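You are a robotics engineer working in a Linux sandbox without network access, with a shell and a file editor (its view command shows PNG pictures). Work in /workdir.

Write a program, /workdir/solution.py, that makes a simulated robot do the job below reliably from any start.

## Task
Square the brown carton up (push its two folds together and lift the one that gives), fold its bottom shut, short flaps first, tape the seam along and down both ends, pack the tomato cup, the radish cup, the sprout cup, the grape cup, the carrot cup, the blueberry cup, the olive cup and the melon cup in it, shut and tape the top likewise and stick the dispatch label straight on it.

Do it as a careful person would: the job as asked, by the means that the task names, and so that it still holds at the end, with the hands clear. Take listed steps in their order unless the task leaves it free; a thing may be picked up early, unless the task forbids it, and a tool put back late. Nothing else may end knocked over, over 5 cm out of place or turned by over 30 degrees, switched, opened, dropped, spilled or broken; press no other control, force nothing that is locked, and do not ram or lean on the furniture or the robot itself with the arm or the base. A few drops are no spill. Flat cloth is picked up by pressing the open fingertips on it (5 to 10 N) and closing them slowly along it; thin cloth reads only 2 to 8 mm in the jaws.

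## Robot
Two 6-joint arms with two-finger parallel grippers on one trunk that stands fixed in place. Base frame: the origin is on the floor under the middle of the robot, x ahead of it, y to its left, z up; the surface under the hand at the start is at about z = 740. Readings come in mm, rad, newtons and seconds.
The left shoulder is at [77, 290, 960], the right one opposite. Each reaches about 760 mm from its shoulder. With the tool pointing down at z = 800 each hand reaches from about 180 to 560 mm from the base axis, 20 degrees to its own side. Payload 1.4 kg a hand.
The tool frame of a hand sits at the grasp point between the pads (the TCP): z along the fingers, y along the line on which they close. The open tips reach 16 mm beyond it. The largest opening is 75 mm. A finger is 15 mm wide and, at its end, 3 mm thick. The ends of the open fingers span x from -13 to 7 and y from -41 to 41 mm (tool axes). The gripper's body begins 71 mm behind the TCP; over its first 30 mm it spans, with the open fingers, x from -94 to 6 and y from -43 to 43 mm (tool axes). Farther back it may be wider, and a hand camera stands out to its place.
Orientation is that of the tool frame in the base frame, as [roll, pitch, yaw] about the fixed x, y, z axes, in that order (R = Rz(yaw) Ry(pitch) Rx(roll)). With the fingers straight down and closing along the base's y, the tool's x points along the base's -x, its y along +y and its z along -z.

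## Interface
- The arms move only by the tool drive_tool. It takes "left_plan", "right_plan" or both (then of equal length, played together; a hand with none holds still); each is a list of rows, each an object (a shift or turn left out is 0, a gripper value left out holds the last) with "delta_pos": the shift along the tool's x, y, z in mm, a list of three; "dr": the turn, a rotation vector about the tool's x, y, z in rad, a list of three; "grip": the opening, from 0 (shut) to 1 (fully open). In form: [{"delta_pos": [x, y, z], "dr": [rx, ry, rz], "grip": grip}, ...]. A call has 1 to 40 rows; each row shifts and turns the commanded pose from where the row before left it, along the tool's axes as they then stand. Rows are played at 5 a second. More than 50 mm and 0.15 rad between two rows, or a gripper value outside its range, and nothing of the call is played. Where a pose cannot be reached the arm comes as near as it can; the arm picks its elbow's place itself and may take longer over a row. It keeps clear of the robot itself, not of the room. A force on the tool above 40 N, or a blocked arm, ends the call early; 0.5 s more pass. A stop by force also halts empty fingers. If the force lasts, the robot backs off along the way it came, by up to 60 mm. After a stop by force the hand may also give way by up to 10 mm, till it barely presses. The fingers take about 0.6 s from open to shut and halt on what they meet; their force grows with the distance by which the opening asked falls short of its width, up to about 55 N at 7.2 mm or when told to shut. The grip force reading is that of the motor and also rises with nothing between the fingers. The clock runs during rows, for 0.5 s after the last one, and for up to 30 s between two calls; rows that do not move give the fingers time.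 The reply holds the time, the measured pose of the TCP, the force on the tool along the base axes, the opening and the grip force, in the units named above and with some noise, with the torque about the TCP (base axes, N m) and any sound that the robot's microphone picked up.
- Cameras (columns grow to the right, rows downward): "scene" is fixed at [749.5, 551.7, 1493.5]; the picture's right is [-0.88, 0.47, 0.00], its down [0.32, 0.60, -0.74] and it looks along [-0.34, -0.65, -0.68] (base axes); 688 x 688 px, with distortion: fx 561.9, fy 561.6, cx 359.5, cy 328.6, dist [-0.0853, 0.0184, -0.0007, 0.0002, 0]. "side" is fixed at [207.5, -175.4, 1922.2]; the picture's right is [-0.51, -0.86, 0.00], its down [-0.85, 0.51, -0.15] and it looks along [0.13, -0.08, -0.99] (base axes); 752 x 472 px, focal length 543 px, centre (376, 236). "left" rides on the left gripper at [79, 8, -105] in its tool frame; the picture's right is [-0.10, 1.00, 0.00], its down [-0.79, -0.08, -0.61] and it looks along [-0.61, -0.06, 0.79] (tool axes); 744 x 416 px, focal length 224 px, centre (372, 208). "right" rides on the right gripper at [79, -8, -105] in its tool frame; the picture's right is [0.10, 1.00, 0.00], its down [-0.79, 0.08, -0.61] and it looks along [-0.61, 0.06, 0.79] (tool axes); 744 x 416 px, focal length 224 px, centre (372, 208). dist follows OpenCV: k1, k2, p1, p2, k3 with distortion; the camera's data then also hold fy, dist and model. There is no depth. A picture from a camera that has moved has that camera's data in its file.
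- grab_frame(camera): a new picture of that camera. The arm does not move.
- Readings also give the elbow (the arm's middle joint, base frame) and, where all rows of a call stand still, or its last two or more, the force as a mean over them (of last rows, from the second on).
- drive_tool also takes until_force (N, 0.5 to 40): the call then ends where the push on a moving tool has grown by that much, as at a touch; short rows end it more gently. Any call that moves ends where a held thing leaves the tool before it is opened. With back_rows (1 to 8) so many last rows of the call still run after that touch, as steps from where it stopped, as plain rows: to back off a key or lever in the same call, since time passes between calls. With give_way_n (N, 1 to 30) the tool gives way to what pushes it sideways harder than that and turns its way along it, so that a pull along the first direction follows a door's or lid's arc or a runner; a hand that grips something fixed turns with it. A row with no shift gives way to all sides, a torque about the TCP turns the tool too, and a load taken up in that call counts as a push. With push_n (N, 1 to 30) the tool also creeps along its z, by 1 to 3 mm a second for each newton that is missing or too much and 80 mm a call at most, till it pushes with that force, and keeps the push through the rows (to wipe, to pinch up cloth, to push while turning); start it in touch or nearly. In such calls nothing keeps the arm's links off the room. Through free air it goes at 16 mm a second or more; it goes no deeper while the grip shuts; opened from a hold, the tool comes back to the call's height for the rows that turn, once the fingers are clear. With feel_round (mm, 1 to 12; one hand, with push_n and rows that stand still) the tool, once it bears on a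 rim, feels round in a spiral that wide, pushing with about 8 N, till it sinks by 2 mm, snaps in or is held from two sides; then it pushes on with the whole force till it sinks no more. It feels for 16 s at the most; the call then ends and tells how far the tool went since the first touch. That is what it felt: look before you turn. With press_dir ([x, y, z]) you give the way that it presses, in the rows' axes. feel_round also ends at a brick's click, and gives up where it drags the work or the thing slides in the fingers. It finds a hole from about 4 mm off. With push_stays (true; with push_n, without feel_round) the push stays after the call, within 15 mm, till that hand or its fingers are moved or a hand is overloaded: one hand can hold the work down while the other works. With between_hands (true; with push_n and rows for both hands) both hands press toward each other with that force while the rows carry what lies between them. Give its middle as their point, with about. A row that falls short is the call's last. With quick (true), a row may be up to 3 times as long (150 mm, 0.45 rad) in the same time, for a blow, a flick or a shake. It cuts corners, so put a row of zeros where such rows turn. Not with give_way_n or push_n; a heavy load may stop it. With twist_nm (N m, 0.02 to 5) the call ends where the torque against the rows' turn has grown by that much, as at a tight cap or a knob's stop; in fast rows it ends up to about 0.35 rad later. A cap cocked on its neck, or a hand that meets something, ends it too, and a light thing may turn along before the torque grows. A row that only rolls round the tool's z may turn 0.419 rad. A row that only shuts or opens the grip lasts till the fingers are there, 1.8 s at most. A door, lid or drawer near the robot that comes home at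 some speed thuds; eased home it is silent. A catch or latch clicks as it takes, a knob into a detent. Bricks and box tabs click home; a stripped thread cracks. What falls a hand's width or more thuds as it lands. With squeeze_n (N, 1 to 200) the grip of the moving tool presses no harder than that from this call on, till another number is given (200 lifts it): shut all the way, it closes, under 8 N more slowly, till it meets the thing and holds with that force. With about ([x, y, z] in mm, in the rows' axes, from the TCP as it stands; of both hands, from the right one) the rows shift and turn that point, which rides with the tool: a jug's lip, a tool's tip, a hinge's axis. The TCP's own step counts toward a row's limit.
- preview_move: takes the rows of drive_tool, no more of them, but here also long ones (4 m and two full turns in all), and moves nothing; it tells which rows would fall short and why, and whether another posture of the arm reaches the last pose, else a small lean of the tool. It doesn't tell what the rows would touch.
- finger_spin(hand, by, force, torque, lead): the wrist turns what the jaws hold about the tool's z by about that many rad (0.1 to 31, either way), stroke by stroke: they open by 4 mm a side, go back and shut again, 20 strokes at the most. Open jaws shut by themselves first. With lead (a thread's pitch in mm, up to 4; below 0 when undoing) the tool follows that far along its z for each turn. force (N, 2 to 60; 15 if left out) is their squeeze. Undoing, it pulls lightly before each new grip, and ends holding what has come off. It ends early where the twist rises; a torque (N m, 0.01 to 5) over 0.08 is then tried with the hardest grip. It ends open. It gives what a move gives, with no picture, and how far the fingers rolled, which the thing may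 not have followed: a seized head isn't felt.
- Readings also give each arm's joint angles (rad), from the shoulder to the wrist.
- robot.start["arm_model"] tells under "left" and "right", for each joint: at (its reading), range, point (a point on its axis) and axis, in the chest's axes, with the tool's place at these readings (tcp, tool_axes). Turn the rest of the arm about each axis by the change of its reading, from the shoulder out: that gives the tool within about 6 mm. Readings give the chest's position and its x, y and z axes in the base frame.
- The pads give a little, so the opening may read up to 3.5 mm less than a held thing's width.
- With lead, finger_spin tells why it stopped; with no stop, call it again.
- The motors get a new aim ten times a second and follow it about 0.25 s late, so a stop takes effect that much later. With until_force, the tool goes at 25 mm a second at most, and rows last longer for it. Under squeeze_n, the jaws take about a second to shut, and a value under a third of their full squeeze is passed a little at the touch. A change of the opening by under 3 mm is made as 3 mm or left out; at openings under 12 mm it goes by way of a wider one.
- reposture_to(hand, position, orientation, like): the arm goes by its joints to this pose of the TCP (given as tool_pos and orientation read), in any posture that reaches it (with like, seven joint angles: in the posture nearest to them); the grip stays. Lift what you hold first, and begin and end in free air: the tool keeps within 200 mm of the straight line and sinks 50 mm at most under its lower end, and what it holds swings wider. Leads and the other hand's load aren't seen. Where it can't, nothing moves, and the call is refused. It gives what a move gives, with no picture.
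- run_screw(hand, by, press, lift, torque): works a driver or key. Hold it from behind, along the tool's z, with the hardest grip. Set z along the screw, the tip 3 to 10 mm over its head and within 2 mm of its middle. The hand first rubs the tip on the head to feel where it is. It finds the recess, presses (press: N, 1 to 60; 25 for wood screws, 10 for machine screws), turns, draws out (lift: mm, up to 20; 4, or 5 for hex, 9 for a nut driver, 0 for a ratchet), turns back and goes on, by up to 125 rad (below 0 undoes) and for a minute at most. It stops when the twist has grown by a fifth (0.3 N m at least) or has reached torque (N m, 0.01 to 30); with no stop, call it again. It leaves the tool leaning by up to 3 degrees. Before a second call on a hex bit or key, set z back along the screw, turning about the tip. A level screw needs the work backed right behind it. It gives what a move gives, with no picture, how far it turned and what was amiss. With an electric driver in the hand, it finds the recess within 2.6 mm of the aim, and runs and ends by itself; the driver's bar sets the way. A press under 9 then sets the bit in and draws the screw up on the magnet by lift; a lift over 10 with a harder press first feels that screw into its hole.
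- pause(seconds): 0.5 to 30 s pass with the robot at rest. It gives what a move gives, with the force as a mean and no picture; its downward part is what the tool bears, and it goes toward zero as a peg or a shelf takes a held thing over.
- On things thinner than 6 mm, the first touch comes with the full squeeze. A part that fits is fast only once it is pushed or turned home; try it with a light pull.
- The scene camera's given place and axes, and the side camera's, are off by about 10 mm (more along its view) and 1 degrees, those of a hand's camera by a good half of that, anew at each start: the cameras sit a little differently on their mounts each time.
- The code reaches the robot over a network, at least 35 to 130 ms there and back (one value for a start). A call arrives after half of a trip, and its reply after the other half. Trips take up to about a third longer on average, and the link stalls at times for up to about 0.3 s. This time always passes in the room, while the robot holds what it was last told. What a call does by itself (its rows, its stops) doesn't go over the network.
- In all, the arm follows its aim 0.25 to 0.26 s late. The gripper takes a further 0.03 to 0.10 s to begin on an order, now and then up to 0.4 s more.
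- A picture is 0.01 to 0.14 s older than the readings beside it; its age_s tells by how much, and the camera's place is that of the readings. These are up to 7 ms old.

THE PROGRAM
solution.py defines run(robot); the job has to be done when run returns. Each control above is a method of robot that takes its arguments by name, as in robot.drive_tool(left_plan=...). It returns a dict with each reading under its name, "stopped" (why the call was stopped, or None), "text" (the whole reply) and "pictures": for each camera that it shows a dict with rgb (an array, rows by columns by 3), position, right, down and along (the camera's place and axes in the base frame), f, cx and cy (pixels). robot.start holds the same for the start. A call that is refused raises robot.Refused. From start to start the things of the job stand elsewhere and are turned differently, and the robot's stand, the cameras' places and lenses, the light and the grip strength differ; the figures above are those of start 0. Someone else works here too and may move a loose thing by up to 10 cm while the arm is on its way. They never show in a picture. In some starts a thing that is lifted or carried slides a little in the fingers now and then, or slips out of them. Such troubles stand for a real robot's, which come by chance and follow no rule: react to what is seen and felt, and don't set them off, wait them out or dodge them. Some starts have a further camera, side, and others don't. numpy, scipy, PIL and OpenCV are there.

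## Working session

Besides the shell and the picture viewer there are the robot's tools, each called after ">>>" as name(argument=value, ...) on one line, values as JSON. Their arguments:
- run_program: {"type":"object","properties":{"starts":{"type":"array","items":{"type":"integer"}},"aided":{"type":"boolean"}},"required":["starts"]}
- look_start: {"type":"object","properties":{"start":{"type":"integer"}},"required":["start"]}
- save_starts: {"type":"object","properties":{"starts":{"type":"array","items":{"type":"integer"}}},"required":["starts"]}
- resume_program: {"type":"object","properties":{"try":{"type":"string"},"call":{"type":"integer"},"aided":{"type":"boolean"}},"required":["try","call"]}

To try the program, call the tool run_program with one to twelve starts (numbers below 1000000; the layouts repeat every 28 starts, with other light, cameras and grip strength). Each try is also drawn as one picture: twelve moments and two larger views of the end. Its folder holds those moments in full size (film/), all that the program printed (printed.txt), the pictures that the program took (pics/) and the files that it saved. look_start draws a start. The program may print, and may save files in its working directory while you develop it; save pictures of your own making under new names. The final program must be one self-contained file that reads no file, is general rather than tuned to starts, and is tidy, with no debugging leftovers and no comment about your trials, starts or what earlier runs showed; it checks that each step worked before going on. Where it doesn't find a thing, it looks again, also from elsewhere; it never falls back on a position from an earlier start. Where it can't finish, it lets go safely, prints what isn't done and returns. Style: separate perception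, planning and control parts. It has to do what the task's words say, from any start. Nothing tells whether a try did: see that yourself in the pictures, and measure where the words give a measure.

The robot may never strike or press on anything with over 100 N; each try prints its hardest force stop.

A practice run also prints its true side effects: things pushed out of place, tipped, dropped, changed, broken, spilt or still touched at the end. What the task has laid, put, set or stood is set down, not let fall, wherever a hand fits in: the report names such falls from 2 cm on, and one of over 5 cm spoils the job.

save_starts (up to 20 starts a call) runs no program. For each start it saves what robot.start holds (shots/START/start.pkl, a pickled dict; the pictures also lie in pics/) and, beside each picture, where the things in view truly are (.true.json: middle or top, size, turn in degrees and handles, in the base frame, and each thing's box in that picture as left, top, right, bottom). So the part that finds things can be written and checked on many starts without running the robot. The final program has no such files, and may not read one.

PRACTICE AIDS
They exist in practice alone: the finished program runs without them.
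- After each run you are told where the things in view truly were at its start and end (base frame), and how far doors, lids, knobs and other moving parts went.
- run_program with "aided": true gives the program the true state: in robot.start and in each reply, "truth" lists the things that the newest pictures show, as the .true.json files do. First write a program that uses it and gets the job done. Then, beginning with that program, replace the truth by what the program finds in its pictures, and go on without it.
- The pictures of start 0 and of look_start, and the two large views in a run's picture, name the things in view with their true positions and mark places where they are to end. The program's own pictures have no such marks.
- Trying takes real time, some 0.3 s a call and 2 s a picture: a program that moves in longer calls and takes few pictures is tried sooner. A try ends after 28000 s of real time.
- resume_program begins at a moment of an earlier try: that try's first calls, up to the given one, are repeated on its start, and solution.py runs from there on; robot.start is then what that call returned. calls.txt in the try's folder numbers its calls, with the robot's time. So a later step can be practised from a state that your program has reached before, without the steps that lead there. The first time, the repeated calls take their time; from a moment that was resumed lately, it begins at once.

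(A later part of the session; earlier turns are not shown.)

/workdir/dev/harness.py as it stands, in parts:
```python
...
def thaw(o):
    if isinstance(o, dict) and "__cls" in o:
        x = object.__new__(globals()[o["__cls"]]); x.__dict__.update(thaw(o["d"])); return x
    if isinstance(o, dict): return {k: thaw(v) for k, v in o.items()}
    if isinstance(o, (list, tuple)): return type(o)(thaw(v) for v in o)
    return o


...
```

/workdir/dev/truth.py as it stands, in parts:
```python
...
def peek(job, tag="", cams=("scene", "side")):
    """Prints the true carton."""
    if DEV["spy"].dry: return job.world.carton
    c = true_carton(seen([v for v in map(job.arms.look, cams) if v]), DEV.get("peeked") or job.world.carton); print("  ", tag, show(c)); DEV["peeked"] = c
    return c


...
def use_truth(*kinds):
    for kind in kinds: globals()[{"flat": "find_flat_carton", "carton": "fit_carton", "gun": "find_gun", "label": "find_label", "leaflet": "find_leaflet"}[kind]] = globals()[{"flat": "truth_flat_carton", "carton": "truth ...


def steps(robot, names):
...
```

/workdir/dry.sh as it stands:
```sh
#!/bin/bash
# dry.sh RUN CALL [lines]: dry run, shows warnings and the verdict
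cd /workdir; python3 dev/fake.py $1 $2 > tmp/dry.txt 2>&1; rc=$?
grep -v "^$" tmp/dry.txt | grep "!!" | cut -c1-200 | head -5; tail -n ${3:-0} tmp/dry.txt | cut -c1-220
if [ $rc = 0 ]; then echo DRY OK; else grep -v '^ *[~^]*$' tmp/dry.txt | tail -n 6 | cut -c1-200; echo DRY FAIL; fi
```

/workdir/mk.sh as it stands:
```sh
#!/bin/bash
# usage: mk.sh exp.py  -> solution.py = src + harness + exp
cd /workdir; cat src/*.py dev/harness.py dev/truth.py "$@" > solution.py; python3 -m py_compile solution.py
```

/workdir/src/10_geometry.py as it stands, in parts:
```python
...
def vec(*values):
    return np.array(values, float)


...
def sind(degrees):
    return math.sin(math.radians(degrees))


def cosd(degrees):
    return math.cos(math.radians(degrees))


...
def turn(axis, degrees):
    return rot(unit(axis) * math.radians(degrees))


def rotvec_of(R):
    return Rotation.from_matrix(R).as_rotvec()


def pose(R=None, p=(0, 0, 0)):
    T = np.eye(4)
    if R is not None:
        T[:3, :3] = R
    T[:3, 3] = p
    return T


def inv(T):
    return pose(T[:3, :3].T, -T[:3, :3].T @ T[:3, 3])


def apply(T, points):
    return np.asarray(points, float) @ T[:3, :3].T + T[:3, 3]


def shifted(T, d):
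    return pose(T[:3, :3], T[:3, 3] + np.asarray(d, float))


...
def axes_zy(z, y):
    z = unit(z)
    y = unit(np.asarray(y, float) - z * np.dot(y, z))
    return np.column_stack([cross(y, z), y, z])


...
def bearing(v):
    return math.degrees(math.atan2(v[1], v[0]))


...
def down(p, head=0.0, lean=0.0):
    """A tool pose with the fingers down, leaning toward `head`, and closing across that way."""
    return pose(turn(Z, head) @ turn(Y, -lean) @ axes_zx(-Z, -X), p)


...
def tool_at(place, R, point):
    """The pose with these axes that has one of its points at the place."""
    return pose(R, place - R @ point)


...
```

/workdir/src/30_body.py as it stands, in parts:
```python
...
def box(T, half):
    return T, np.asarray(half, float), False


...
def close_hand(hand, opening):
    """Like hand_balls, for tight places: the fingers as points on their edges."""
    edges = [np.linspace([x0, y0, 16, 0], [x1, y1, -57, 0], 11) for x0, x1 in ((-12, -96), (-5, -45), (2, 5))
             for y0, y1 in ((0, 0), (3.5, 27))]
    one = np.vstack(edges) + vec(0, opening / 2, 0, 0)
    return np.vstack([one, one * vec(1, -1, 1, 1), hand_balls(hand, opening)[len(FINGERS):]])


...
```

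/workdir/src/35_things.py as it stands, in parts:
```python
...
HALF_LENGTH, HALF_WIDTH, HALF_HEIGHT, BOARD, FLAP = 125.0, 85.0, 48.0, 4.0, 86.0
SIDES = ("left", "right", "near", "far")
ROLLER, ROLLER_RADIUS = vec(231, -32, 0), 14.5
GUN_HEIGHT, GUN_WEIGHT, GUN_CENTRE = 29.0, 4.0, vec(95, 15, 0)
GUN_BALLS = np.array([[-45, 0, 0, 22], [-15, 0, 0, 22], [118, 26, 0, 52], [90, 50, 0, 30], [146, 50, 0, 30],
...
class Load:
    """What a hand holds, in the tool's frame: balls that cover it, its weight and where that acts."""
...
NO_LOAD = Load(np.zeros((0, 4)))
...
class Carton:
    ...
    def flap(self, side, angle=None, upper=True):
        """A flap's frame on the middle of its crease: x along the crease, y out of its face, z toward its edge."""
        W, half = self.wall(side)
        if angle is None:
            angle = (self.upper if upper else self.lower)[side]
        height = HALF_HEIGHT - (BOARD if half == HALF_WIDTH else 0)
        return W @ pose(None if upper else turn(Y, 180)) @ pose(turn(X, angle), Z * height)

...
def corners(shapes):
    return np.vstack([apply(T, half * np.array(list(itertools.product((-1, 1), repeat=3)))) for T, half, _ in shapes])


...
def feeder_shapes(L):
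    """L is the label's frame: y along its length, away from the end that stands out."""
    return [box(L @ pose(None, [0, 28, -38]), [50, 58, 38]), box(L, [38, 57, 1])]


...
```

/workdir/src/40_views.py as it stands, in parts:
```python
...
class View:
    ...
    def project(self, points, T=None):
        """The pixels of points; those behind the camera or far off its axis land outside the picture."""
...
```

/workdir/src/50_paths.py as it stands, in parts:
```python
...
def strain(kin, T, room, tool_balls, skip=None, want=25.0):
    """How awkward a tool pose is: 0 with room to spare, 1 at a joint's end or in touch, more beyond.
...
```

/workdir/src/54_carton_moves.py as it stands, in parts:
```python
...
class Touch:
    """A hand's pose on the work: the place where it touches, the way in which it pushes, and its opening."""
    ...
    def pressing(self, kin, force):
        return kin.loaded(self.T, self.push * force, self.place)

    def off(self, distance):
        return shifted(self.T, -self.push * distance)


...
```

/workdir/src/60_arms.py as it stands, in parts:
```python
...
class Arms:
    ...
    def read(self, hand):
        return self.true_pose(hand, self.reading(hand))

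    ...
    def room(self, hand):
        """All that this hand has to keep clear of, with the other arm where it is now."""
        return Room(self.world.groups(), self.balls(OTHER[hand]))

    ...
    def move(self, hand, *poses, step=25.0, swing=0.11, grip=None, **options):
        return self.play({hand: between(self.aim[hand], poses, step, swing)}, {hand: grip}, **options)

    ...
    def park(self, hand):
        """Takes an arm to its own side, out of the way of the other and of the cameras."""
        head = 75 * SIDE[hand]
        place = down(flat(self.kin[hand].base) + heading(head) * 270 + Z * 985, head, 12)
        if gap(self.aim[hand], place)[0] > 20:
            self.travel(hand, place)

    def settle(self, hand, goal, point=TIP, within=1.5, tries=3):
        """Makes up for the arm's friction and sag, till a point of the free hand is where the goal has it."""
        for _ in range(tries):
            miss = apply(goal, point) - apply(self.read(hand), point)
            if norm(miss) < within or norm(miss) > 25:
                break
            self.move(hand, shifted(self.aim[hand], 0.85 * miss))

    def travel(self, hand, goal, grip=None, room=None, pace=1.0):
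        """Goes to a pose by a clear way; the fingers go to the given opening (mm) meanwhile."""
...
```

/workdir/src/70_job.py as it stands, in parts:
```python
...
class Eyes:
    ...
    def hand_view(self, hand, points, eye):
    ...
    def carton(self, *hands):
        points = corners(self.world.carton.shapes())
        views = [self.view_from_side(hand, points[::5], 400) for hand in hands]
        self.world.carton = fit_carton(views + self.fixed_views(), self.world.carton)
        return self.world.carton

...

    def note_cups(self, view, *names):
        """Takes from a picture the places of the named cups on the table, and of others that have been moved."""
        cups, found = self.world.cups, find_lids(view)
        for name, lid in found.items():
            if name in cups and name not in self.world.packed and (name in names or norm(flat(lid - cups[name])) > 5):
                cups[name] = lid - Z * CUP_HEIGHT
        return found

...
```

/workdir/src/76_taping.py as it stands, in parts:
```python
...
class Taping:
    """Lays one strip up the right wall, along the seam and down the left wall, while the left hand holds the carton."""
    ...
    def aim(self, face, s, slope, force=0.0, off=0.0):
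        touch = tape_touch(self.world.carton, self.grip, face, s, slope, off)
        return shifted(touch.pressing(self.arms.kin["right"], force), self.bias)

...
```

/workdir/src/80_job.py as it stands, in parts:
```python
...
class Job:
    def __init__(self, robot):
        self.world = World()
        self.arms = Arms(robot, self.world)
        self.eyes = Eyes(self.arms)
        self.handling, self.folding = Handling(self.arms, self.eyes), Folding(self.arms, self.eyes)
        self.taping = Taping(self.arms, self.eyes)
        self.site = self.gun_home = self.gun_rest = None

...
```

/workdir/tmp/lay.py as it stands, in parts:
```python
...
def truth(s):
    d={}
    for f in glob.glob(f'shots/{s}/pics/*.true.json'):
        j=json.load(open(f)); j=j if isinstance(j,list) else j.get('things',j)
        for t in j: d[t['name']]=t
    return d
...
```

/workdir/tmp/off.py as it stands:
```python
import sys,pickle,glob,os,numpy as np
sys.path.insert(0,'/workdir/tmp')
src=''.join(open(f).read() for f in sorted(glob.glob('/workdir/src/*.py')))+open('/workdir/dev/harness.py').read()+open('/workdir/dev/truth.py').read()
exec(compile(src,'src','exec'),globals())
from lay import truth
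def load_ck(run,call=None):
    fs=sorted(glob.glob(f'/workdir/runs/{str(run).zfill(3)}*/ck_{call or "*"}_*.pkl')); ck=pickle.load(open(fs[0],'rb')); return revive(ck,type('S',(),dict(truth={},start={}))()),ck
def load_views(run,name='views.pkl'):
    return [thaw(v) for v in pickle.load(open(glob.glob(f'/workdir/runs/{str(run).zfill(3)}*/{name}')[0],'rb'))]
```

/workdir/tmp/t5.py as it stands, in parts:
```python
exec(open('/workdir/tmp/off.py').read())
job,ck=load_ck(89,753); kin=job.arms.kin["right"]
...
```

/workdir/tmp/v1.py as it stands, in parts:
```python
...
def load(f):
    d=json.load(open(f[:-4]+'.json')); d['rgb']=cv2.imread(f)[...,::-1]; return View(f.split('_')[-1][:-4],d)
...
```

```bash
cd /workdir && cat > src/58_label_moves.py <<'EOF'


# =========================================================== planning: the label

def label_grip(L, slant, pitch, angle):
    """The pads on the near end of a label, which they have lifted by `angle` about its far end."""
    R = turn(L[:3, 0], -pitch) @ axes_zy(L[:3, 1] * cosd(slant) + L[:3, 0] * sind(slant), Z)
    reach = 2 * LABEL_HALF[1] - 8
    return tool_at(apply(L, [0, LABEL_HALF[1] - reach * cosd(angle), reach * sind(angle)]), R, vec(-5, 0, 8))


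def label_spot(carton):
    """Where the leaflet has the label: lengthwise in the middle of one long flap."""
    return carton.T @ pose(turn(Z, 90), [0, 47, HALF_HEIGHT + BOARD / 2])


def plan_label(kin, room, L, spot):
    """The slant at which the hand holds the label, and its pitch at the feeder and on the carton."""
    balls, plans = close_hand("right", 20), []

    def trouble(place, slant, pitch):
        low = label_grip(place, slant, pitch, 5)
        poses = shifted(low, Z * 8 - place[:3, 1] * 35), low, shifted(label_grip(place, slant, pitch, 45), Z * 30)
        return max(strain(kin, T, room, balls, list(range(132)), 10)[0] for T in poses) + abs(pitch - 25) / 60

    for slant in (0, 8, 16, 25):
        (take, first), (lay, last) = (min((trouble(place, slant, pitch), pitch) for pitch in pitches)
                                      for place, pitches in ((L, (15, 20, 25, 30, 35, 40)), (spot, (25, 30, 35))))
        plans.append((max(take, lay) + slant / 100, slant, first, last))
    return min(plans)[1:]


def wiping(spot, x, y):
    """The left fingers on the label, at so flat an angle that they slide over it."""
    place = apply(spot, [x, y, 0])
    return Touch(tool_at(place, down(place, -35, 48)[:3, :3], vec(2, 0, 16)), place, -Z, 12.0)
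EOF
cat > src/78_labelling.py <<'EOF'


# ====================================================== control: labelling

class Labelling:
    """Peels the label off its feeder, lays it on the carton and rubs it down."""

    def __init__(self, arms, eyes):
        self.arms, self.eyes, self.world = arms, eyes, arms.world

    def take(self, L, slant, pitch):
        arms, grip = self.arms, label_grip(L, slant, pitch, 3.5)
        ready = shifted(grip, -L[:3, 1] * 35)
        arms.travel("right", ready, grip=34)
        arms.settle("right", ready)
        arms.move("right", shifted(arms.aim["right"], L[:3, 1] * 35), step=10)
        arms.grip("right", 0, 3, squeeze_n=200)
        arms.move("right", *[label_grip(L, slant, pitch, angle) for angle in (10, 20, 30, 40)],
                  shifted(label_grip(L, slant, pitch, 40), Z * 55), step=6)

    def lay(self, spot, slant, pitch):
        """The free end touches first. The left hand holds it down while the right one lets go."""
        arms, kin = self.arms, self.arms.kin["left"]
        above, low = label_grip(spot, slant, pitch, pitch + 13), label_grip(spot, slant, pitch, 5)
        arms.load["right"] = Load(np.array([[-5, -10, 65, 42.0]]))
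        arms.travel("right", shifted(above, Z * 50), pace=0.7)
        arms.load["right"] = NO_LOAD
        arms.move("right", shifted(above, Z * 8), step=8)
        arms.settle("right", shifted(above, Z * 8), vec(-5, 0, 8))
        bias = arms.aim["right"][:3, 3] - shifted(above, Z * 8)[:3, 3]
        arms.move("right", *[shifted(label_grip(spot, slant, pitch, angle), 0.5 * bias) for angle in np.linspace(pitch + 13, 5, 6)], step=5)
        first = wiping(spot, 0, 35)
        arms.travel("left", first.off(40), grip=first.opening)
        arms.move("left", first.T, *[wiping(spot, 0, y).pressing(kin, 6) for y in (35, 48, 0)], step=8)
        arms.move("right", shifted(low, Z * 4), grip=9)
        arms.move("right", *[shifted(low, Z * up - spot[:3, 1] * back) for back, up in ((12, 4), (35, 9), (40, 45))], step=6)

    def rub_down(self, spot):
        arms, kin = self.arms, self.arms.kin["left"]
        strokes = [(x, y * way) for x, way in zip((0, 14, 27, -14, -27), itertools.cycle((1, -1))) for y in (48, -48)]
        arms.move("left", *[wiping(spot, x, y).pressing(kin, 7) for x, y in [(0, -48)] + strokes], step=12)
        arms.move("left", wiping(spot, *strokes[-1]).off(60))
EOF
python3 - <<'EOF'
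p='src/35_things.py'; s=open(p).read()
s=s.replace('SIDES = ("left", "right", "near", "far")\n','SIDES = ("left", "right", "near", "far")\nLABEL_HALF, FEEDER_HEIGHT = vec(38, 57), 75.0\n')
s=s.replace("[box(L @ pose(None, [0, 28, -38]), [50, 58, 38]), box(L, [38, 57, 1])]","[box(L @ pose(None, [0, 26, -FEEDER_HEIGHT / 2]), [60, 59, FEEDER_HEIGHT / 2]), box(L, [*LABEL_HALF, 1])]")
open(p,'w').write(s)
p='src/80_job.py'; s=open(p).read()
s=s.replace("self.taping = Taping(self.arms, self.eyes)","self.taping, self.labelling = Taping(self.arms, self.eyes), Labelling(self.arms, self.eyes)")
s+='''
    def label(self):
        arms, world = self.arms, self.world
        spot = label_spot(self.eyes.carton("left"))
        arms.park("left")
        L = self.eyes.label()
        slant, first, last = plan_label(arms.kin["right"], arms.room("right"), L, spot)
        self.labelling.take(L, slant, first)
        self.labelling.lay(spot, slant, last)
        arms.park("right")
        self.labelling.rub_down(spot)
        arms.park("left")
'''
open(p,'w').write(s)
p='src/70_job.py'; s=open(p).read()
s=s.replace('''    def note_cups(''','''    def label(self):
        L = self.world.label
        view = self.hand_view("right", corners(feeder_shapes(L)), L[:3, 3] - L[:3, 1] * 90 + Z * 190)
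        self.world.label = find_label([view], L)
        return self.world.label

    def note_cups(''')
open(p,'w').write(s)
EOF
git mv 2>/dev/null; mv src/70_job.py src/70_eyes.py
cat > dev/x6.py <<'EOF'

def run(robot):
    use_truth("flat", "carton", "gun", "label", "leaflet")
    spy, job = steps(robot, ["gun_back", "label"]); c = peek(job)
    if not spy.dry:
        job.eyes.carton("left"); k = spy.truth["dispatch label"]; print(apply(inv(c.T), k["centre"]).round(), k["yaw"] - bearing(c.T[:3, 0]), k["foot_top_z"])
EOF
./mk.sh dev/x6.py; ./dry.sh 089 753 2
cat > tmp/recs.py <<'EOF'
exec(open('/workdir/tmp/off.py').read())
def recs(kind):
    for f in sorted(glob.glob(f'/workdir/runs/*/rec_{kind}_*.pkl')):
        r=thaw(pickle.load(open(f,'rb')))
        for v in r['views']: v.rgb=v.rgb.astype(np.float32)
        yield f.split('runs/')[1].replace('_start','s').replace('/rec_'+kind,'')[:-4],r
def draw(v,shapes,col,im=None):
    im=np.clip(v.rgb,0,255).astype(np.uint8)[:,:,::-1].copy() if im is None else im
    for T,h,d in shapes:
        P=apply(T,h*np.array(list(itertools.product((-1,1),repeat=3))))
        for a in range(8):
            for b in (a^1,a^2,a^4):
                if a<b: cv2.polylines(im,[(v.project(np.linspace(P[a],P[b],6))*16-8).astype(np.int32)],False,col,1,cv2.LINE_AA,4)
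    return im
def sheet(ims,cols,name='/workdir/tmp/m.png',sc=1):
    ims=[cv2.resize(i,None,fx=sc,fy=sc,interpolation=cv2.INTER_AREA if sc<1 else cv2.INTER_CUBIC) for i in ims]
    H=max(i.shape[0] for i in ims);W=max(i.shape[1] for i in ims); out=np.zeros(((len(ims)+cols-1)//cols*H,cols*W,3),np.uint8)
    for k,i in enumerate(ims): out[k//cols*H:k//cols*H+i.shape[0],k%cols*W:k%cols*W+i.shape[1]]=i
    cv2.imwrite(name,out)
def crop(v,im,pts,size=370):
    p=v.project(pts); lo,hi=p.min(0)-25,p.max(0)+25; c=(lo+hi)/2; s=max(hi-lo)
    M=np.array([[size/s,0,size/2-c[0]*size/s],[0,size/s,size/2-c[1]*size/s]])
    return cv2.warpAffine(im,M,(size,size),flags=cv2.INTER_CUBIC)
EOF
python3 - <<'EOF'
exec(open('/workdir/tmp/recs.py').read())
for n,r in recs('carton'):
    b,t=r['belief'],r['truth']; d=inv(b.T)@t.T
    print(n,''.join(v.camera[0] if v.camera!='side' else 'S' for v in r['views']),t.T[:3,3].round(),'d',d[:3,3].round(),np.degrees(rotvec_of(d[:3,:3])).round(),round(b.skew),round(t.skew),[round(t.upper[s]) for s in SIDES])
EOF
```

```text
== label done: call 776, t 1453
DRY OK
074s11_092 lrsS [435. -20. 747.] d [0. 0. 0.] [-0. -0. -0.] 2 2 [0, 0, 0, 0]
074s11_116 rsS [ 432. -155.  803.] d [12.  2.  3.] [-0. -1.  0.] 42 44 [0, 0, 0, 0]
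074s11_134 lrsS [441. -91. 827.] d [-9. -1. -8.] [-0.  1. -0.] 86 81 [0, 0, 0, 0]
075s11_090 lrsS [435. -20. 747.] d [ 0.  0. -0.] [-0.  0.  0.] 2 2 [0, 0, 0, 0]
075s11_114 rsS [ 432. -155.  800.] d [12. -1.  3.] [-0. -1. -0.] 42 42 [0, 0, 0, 0]
075s11_132 lrsS [438. -75. 828.] d [-22.  -0.  -4.] [ 0.  0. -0.] 86 93 [0, 0, 0, 0]
075s11_145 lrsS [395. -72. 874.] d [-8. -5. -0.] [-0. -0.  1.] 93 88 [0, 0, 0, 1]
075s11_167 lrsS [394. -73. 874.] d [ 1. -0.  0.] [0. 0. 3.] 90 92 [98, 93, -1, -2]
076s11_193 rsS [401. -76. 874.] d [ 3.  7. -0.] [-0. -0.  0.] 92 92 [97, 93, 90, 89]
077s11_193 rsS [401. -76. 874.] d [ 3.  7. -0.] [-0. -0.  0.] 92 92 [97, 93, 90, 89]
080s11_272 lrsS [390. -73. 874.] d [-0. -0. -0.] [-0. -0. -0.] 92 92 [97, 93, 90, 90]
081s11_272 lrsS [390. -73. 874.] d [-0. -0. -0.] [-0. -0. -0.] 92 92 [97, 93, 90, 90]
082s11_301 lrsS [441. -78. 828.] d [-2. -1. -1.] [ 0. -0.  0.] 88 88 [1, 0, 0, 1]
083s11_301 lrsS [441. -77. 828.] d [-3. -1. -1.] [ 0. -0. -0.] 88 88 [1, 0, 0, 1]
083s11_314 lsS [391. -23. 790.] d [-2.  1.  0.] [-0.  0.  1.] 88 88 [1, 0, 1, 1]
083s11_334 lsS [391. -23. 790.] d [-0.  0.  0.] [0. 0. 0.] 88 88 [1, 0, 1, 1]
083s11_355 lsS [391. -23. 790.] d [-0.  0.  0.] [0. 0. 0.] 88 88 [1, 0, 1, 1]
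083s11_376 lsS [391. -23. 790.] d [-0. -0.  0.] [-0.  0.  0.] 88 88 [1, 0, 1, 1]
083s11_431 lsS [391. -23. 790.] d [-0. -0.  0.] [ 0. -0. -0.] 88 88 [1, 0, 1, 1]
083s11_468 lsS [391. -23. 790.] d [0. 0. 0.] [0. 0. 0.] 88 88 [1, 0, 1, 1]
083s11_490 lsS [391. -23. 790.] d [0. 0. 0.] [0. 0. 0.] 88 88 [1, 0, 1, 1]
083s11_510 lsS [389. -12. 790.] d [-11.  -2.   0.] [ 0. -0.  0.] 88 88 [-4, 0, 1, 1]
084s11_314 lsS [391. -23. 790.] d [-2.  1.  0.] [-0.  0.  1.] 88 88 [1, 0, 1, 1]
084s11_345 lsS [391. -23. 790.] d [-0.  0.  0.] [0. 0. 0.] 88 88 [1, 0, 1, 1]
084s11_372 lsS [391. -23. 790.] d [-0.  0.  0.] [0. 0. 0.] 88 88 [1, 0, 1, 1]
084s11_399 lsS [391. -23. 790.] d [-0. -0.  0.] [-0.  0.  0.] 88 88 [1, 0, 1, 1]
084s11_425 lsS [391. -23. 790.] d [-0. -0.  0.] [ 0. -0. -0.] 88 88 [1, 0, 1, 1]
084s11_462 lsS [391. -23. 790.] d [0. 0. 0.] [0. 0. 0.] 88 88 [1, 0, 1, 1]
085s11_469 lsS [391. -23. 790.] d [0. 0. 0.] [0. 0. 0.] 88 88 [1, 0, 1, 1]
085s11_497 lsS [391. -23. 790.] d [0. 0. 0.] [0. 0. 0.] 88 88 [1, 0, 1, 1]
085s11_542 lsS [391. -23. 790.] d [0. 0. 0.] [0. 0. 0.] 88 88 [1, 0, 1, 1]
085s11_585 lsS [391. -23. 790.] d [0. 0. 0.] [0. 0. 0.] 88 88 [1, 0, 1, 1]
086s11_589 sS [391. -23. 790.] d [-0. -0. -0.] [ 0.  0. -0.] 88 88 [1, 0, 1, 1]
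086s11_604 sS [391. -23. 790.] d [-0. -0. -0.] [ 0.  0. -0.] 90 88 [65, 64, 0, 0]
086s11_633 sS [390. -23. 790.] d [ 0. -1.  0.] [-0. -0. -0.] 88 88 [78, 88, 0, 21]
087s11_589 sS [391. -23. 790.] d [-0. -0. -0.] [ 0.  0. -0.] 88 88 [1, 0, 1, 1]
087s11_604 sS [391. -23. 790.] d [-0. -0. -0.] [ 0.  0. -0.] 90 88 [65, 64, 0, 0]
088s11_589 sS [391. -23. 790.] d [-0. -0. -0.] [ 0.  0. -0.] 88 88 [1, 0, 1, 1]
088s11_604 sS [391. -23. 790.] d [-0. -0. -0.] [ 0.  0. -0.] 90 88 [65, 64, 0, 0]
088s11_647 sS [389. -25. 790.] d [ 2. -2.  0.] [-0. -0. -1.] 88 89 [86, 88, -2, 51]
089s11_589 sS [391. -23. 790.] d [-0. -0. -0.] [ 0.  0. -0.] 88 88 [1, 0, 1, 1]
089s11_598 sS [428. -76. 790.] d [-4. -1.  0.] [-0. -0.  1.] 88 88 [0, -1, 1, 1]
089s11_613 sS [427. -77. 790.] d [ 1. -1.  0.] [0. 0. 0.] 90 88 [66, 64, 0, 0]
089s11_643 sS [419. -80. 790.] d [ 2. -8.  0.] [-0. -0. -2.] 88 89 [87, 88, 0, 51]
089s11_669 rsS [429. -87. 790.] d [ 8.  9. -0.] [0. 0. 1.] 89 89 [90, 88, 90, 90]
091s11_782 sS [426. -85. 790.] d [-2. -2.  0.] [ 0.  0. -1.] 89 89 [90, 90, 90, 90]
```

```bash
cd /workdir && wc -l src/*.py dev/harness.py dev/truth.py dev/x6.py && cat dev/x6.py && cat src/80_job.py
```

```text
   160 src/10_geometry.py
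   132 src/20_kinematics.py
   111 src/30_body.py
   142 src/35_things.py
   167 src/40_views.py
    83 src/42_calibration.py
   167 src/50_paths.py
   136 src/52_grips.py
   202 src/54_carton_moves.py
    32 src/56_tape_moves.py
    36 src/58_label_moves.py
   206 src/60_arms.py
   101 src/70_eyes.py
   130 src/72_handling.py
   203 src/74_carton_work.py
    75 src/76_taping.py
    42 src/78_labelling.py
   126 src/80_job.py
   100 dev/harness.py
   155 dev/truth.py
     6 dev/x6.py
  2512 total

def run(robot):
    use_truth("flat", "carton", "gun", "label", "leaflet")
    spy, job = steps(robot, ["gun_back", "label"]); c = peek(job)
    if not spy.dry:
        job.eyes.carton("left"); k = spy.truth["dispatch label"]; print(apply(inv(c.T), k["centre"]).round(), k["yaw"] - bearing(c.T[:3, 0]), k["foot_top_z"])


# ================================================================= the job

class Job:
    def __init__(self, robot):
        self.world = World()
        self.arms = Arms(robot, self.world)
        self.eyes = Eyes(self.arms)
        self.handling, self.folding = Handling(self.arms, self.eyes), Folding(self.arms, self.eyes)
        self.taping, self.labelling = Taping(self.arms, self.eyes), Labelling(self.arms, self.eyes)
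        self.site = self.gun_home = self.gun_rest = None

    def survey(self):
        self.eyes.survey()
        self.site = plan_site(self.world)

    def make_room(self):
        """Lays the tape gun ready, and clears the cups from where the carton and the hands will be."""
        arms, world = self.arms, self.world
        plan = Squaring(world.carton, self.site)
        tubes = [plan.carton(skew, plan.slide) for skew in (30, 90, 150)]
        standing = box(self.site, [HALF_LENGTH + 45, HALF_WIDTH + 70, 150])
        shapes = [standing] + [shape for carton in (world.carton, *tubes) for shape in carton.shapes()]
        tips = [plan.beside_folds(3), plan.rise(60, 9), plan.rise(105, 6), (plan.tip(plan.slide - 30, 20, 40), plan.beside_folds(3)[1])]
        hands = np.vstack([placed(T, hand_balls(hand, 0)) for pair in tips for hand, T in zip(HANDS, pair)])
        self.gun_home = self.eyes.gun()
        keep_out = shapes + [box(T, [60, 22, 10]) for T in [shifted(plan.beside_folds(3)[1], Z * 15)]]
        self.gun_rest, _ = plan_gun_rest(arms.kin["right"], world, Room(world.groups()).without("gun"), keep_out)
        self.handling.take_gun(CARRY_GRIP)
        self.handling.leave_gun(self.gun_rest, CARRY_GRIP)
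        self.handling.clear(np.vstack([hands, filling(shapes)]), np.zeros((0, 4)))

    def square_up(self):
        plan = Squaring(self.eyes.carton(*HANDS), self.site)
        self.folding.pop(plan)
        self.folding.bend_past_square(Squaring(self.eyes.carton("right"), self.site))

    def stand_up(self):
        self.eyes.carton(*HANDS)
        self.folding.stand_up(self.site)

    def fold_bottom(self):
        self.eyes.carton(*HANDS)
        self.folding.crease_short_flaps(148)
        self.eyes.carton(*HANDS)
        self.arms.park("right")
        self.folding.shut_long_flaps()

    def tape1(self):
        self.eyes.carton("right")
        self.handling.take_gun(TAPING_GRIP)
        self.taping.start_strip()
        self.taping.run_along()

    def tape2(self):
        self.taping.brace()
        self.taping.end_strip()

    def tape3(self):
        self.taping.cut()
        self.arms.park("left")
        self.handling.leave_gun(self.gun_rest, TAPING_GRIP)

    def lay_down(self):
        self.eyes.carton(*HANDS)
        self.folding.lay_down(self.site @ pose(turn(X, -90), Y * 40))

    def turn_up(self):
        self.eyes.carton(*HANDS)
        self.folding.stand_up(shifted(self.site, Y * 55 - X * 10))

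    def pack(self):
        world = self.world
        for hand in HANDS:
            self.arms.park(hand)
        self.eyes.contents("left")
        for name, slot in zip(LID_COLOURS, SLOTS):
            if name not in world.packed:
                self.handling.pack(name, slot)
                self.arms.park("right")
                inside = self.eyes.contents("left")
                print("  ", len(inside), name in inside, apply(inv(world.carton.T), world.cups[name]).round(), cups_in(self).split(name[:2])[-1])

    def crease_top(self):
        self.eyes.carton()
        self.folding.slide(shifted(self.site, X * 30) @ pose(turn(Z, 4)))
        self.eyes.carton()
        self.folding.crease_short_flaps(100)

    def lock_top(self):
        self.eyes.carton()
        self.folding.lock_short_flaps()

    def far_top(self):
        self.folding.crease_far_flap()

    def fold_top(self):
        self.eyes.carton()
        self.arms.park("right")
        self.folding.shut_long_flaps()

    def top1(self):
        self.tape1()

    def top2(self):
        self.tape2()

    def top3(self):
        self.tape3()

    def gun_back(self):
        self.handling.take_gun(CARRY_GRIP)
        self.handling.leave_gun(self.gun_home, CARRY_GRIP)

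    def label(self):
        arms, world = self.arms, self.world
        spot = label_spot(self.eyes.carton("left"))
        arms.park("left")
        L = self.eyes.label()
        slant, first, last = plan_label(arms.kin["right"], arms.room("right"), L, spot)
        self.labelling.take(L, slant, first)
        self.labelling.lay(spot, slant, last)
        arms.park("right")
        self.labelling.rub_down(spot)
        arms.park("left")
```

>>> resume_program(try="089_start11", call=753, aided=true)

```text
start 11: the program ran to its end; ended at 1465 s after 32 calls; force stops 0; side effects: none; picture: runs/092_start11/film.png
truly, at the start (base frame, mm): brown carton middle [435.0, 65.0, 742.0], turned -90.0 degrees; tomato cup middle [408.0, 251.0, 770.0], turned 72.0 degrees; brown carton inside top [393.0, 65.0, 828.0], turned -90.0 degrees; radish cup middle [323.0, -532.0, 770.0], turned 174.0 degrees; sprout cup middle [404.0, 373.0, 770.0], turned 97.0 degrees; grape cup middle [504.0, 273.0, 770.0], turned 157.0 degrees; carrot cup middle [660.0, 352.0, 770.0], turned 110.0 degrees; blueberry cup middle [569.0, 384.0, 770.0], turned 164.0 degrees; olive cup middle [620.0, 210.0, 770.0], turned -94.0 degrees; melon cup middle [778.0, 278.0, 770.0], turned -145.0 degrees; dispatch label middle [510.0, -475.0, 815.0], turned -90.0 degrees; brown carton back bottom flap middle [344.0, -105.0, 752.0], turned to 0.0 degrees (shut 90.0, open 0.0); brown carton front bottom flap middle [344.0, 65.0, 742.0], turned to 0.0 degrees (shut 90.0, open 0.0); brown carton left bottom flap middle [348.0, 105.0, 749.0], turned to 0.0 degrees (shut 90.0, open 0.0); brown carton back wall middle [435.0, -105.0, 752.0], turned to 178.0 degrees (shut 90.0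, open 0.0); brown carton left wall middle [435.0, 105.0, 749.0], turned to 2.0 degrees (shut 90.0, open 0.0)
truly, at the end (base frame, mm): brown carton middle [511.0, -77.0, 790.0], turned -86.0 degrees; grape cup middle [500.0, 350.0, 764.0], turned 174.0 degrees; carrot cup middle [428.0, 229.0, 764.0], turned 42.0 degrees; dispatch label middle [466.0, -77.0, 840.0], turned 4.0 degrees; brown carton left top flap middle [418.0, 2.0, 834.0], turned to 89.8 degrees (shut 90.0, open 0.0); brown carton left wall middle [416.0, 45.0, 790.0], turned to 90.6 degrees (shut 90.0, open 0.0); brown carton back top flap middle [380.0, -83.0, 838.0], turned to 90.0 degrees (shut 90.0, open 0.0); brown carton front top flap middle [468.0, -80.0, 838.0], turned to 90.1 degrees (shut 90.0, open 0.0); brown carton back wall middle [337.0, -86.0, 790.0], turned to 89.4 degrees (shut 90.0, open 0.0); brown carton right top flap middle [430.0, -165.0, 834.0], turned to 89.8 degrees (shut 90.0, open 0.0); key fob middle [305.0, -895.0, 748.0], turned -78.0 degrees
truly, parts that move: brown carton back bottom flap turns from 90 (shut) to 0 (open) degrees: 0 at the start, 0 to 0 on the way, 0 at the end; brown carton front bottom flap turns from 90 (shut) to 0 (open) degrees: 0 at the start, 0 to 0 on the way, 0 at the end; brown carton left bottom flap turns from 90 (shut) to 0 (open) degrees: 0 at the start, 0 to 0 on the way, 0 at the end; brown carton back wall turns from 90 (shut) to 0 (open) degrees: 178 at the start, 89.4 to 178 on the way, 89.4 at the end; brown carton left wall turns from 90 (shut) to 0 (open) degrees: 2 at the start, 2 to 90.6 on the way, 90.6 at the end; brown carton right wall turns from 90 (shut) to 0 (open) degrees: 90.6 at the start, 90.6 to 90.6 on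 the way, 90.6 at the end; brown carton right top flap turns from 90 (shut) to 0 (open) degrees: 90 at the start, 89.8 to 90 on the way, 89.8 at the end; brown carton back top flap turns from 90 (shut) to 0 (open) degrees: 90.3 at the start, 90 to 90.3 on the way, 90 at the end
   carton at [426. -85. 790.] yaw -86 pitch -0 roll -0 skew 89 up [90, 90, 90, 90] low [90, 93, 90, 90]
== label done: call 779, t 1460
    at [424. -84. 790.] yaw -86 pitch -0 roll -0 skew 91 up [90, 90, 90, 90] low [90, 93, 90, 90]
   carton at [424. -81. 790.] yaw -86 pitch 0 roll 0 skew 89 up [90, 90, 90, 90] low [90, 93, 90, 90]
[-4. 42. 50.] 89.99989219332942 [840.0, 840.0]
```

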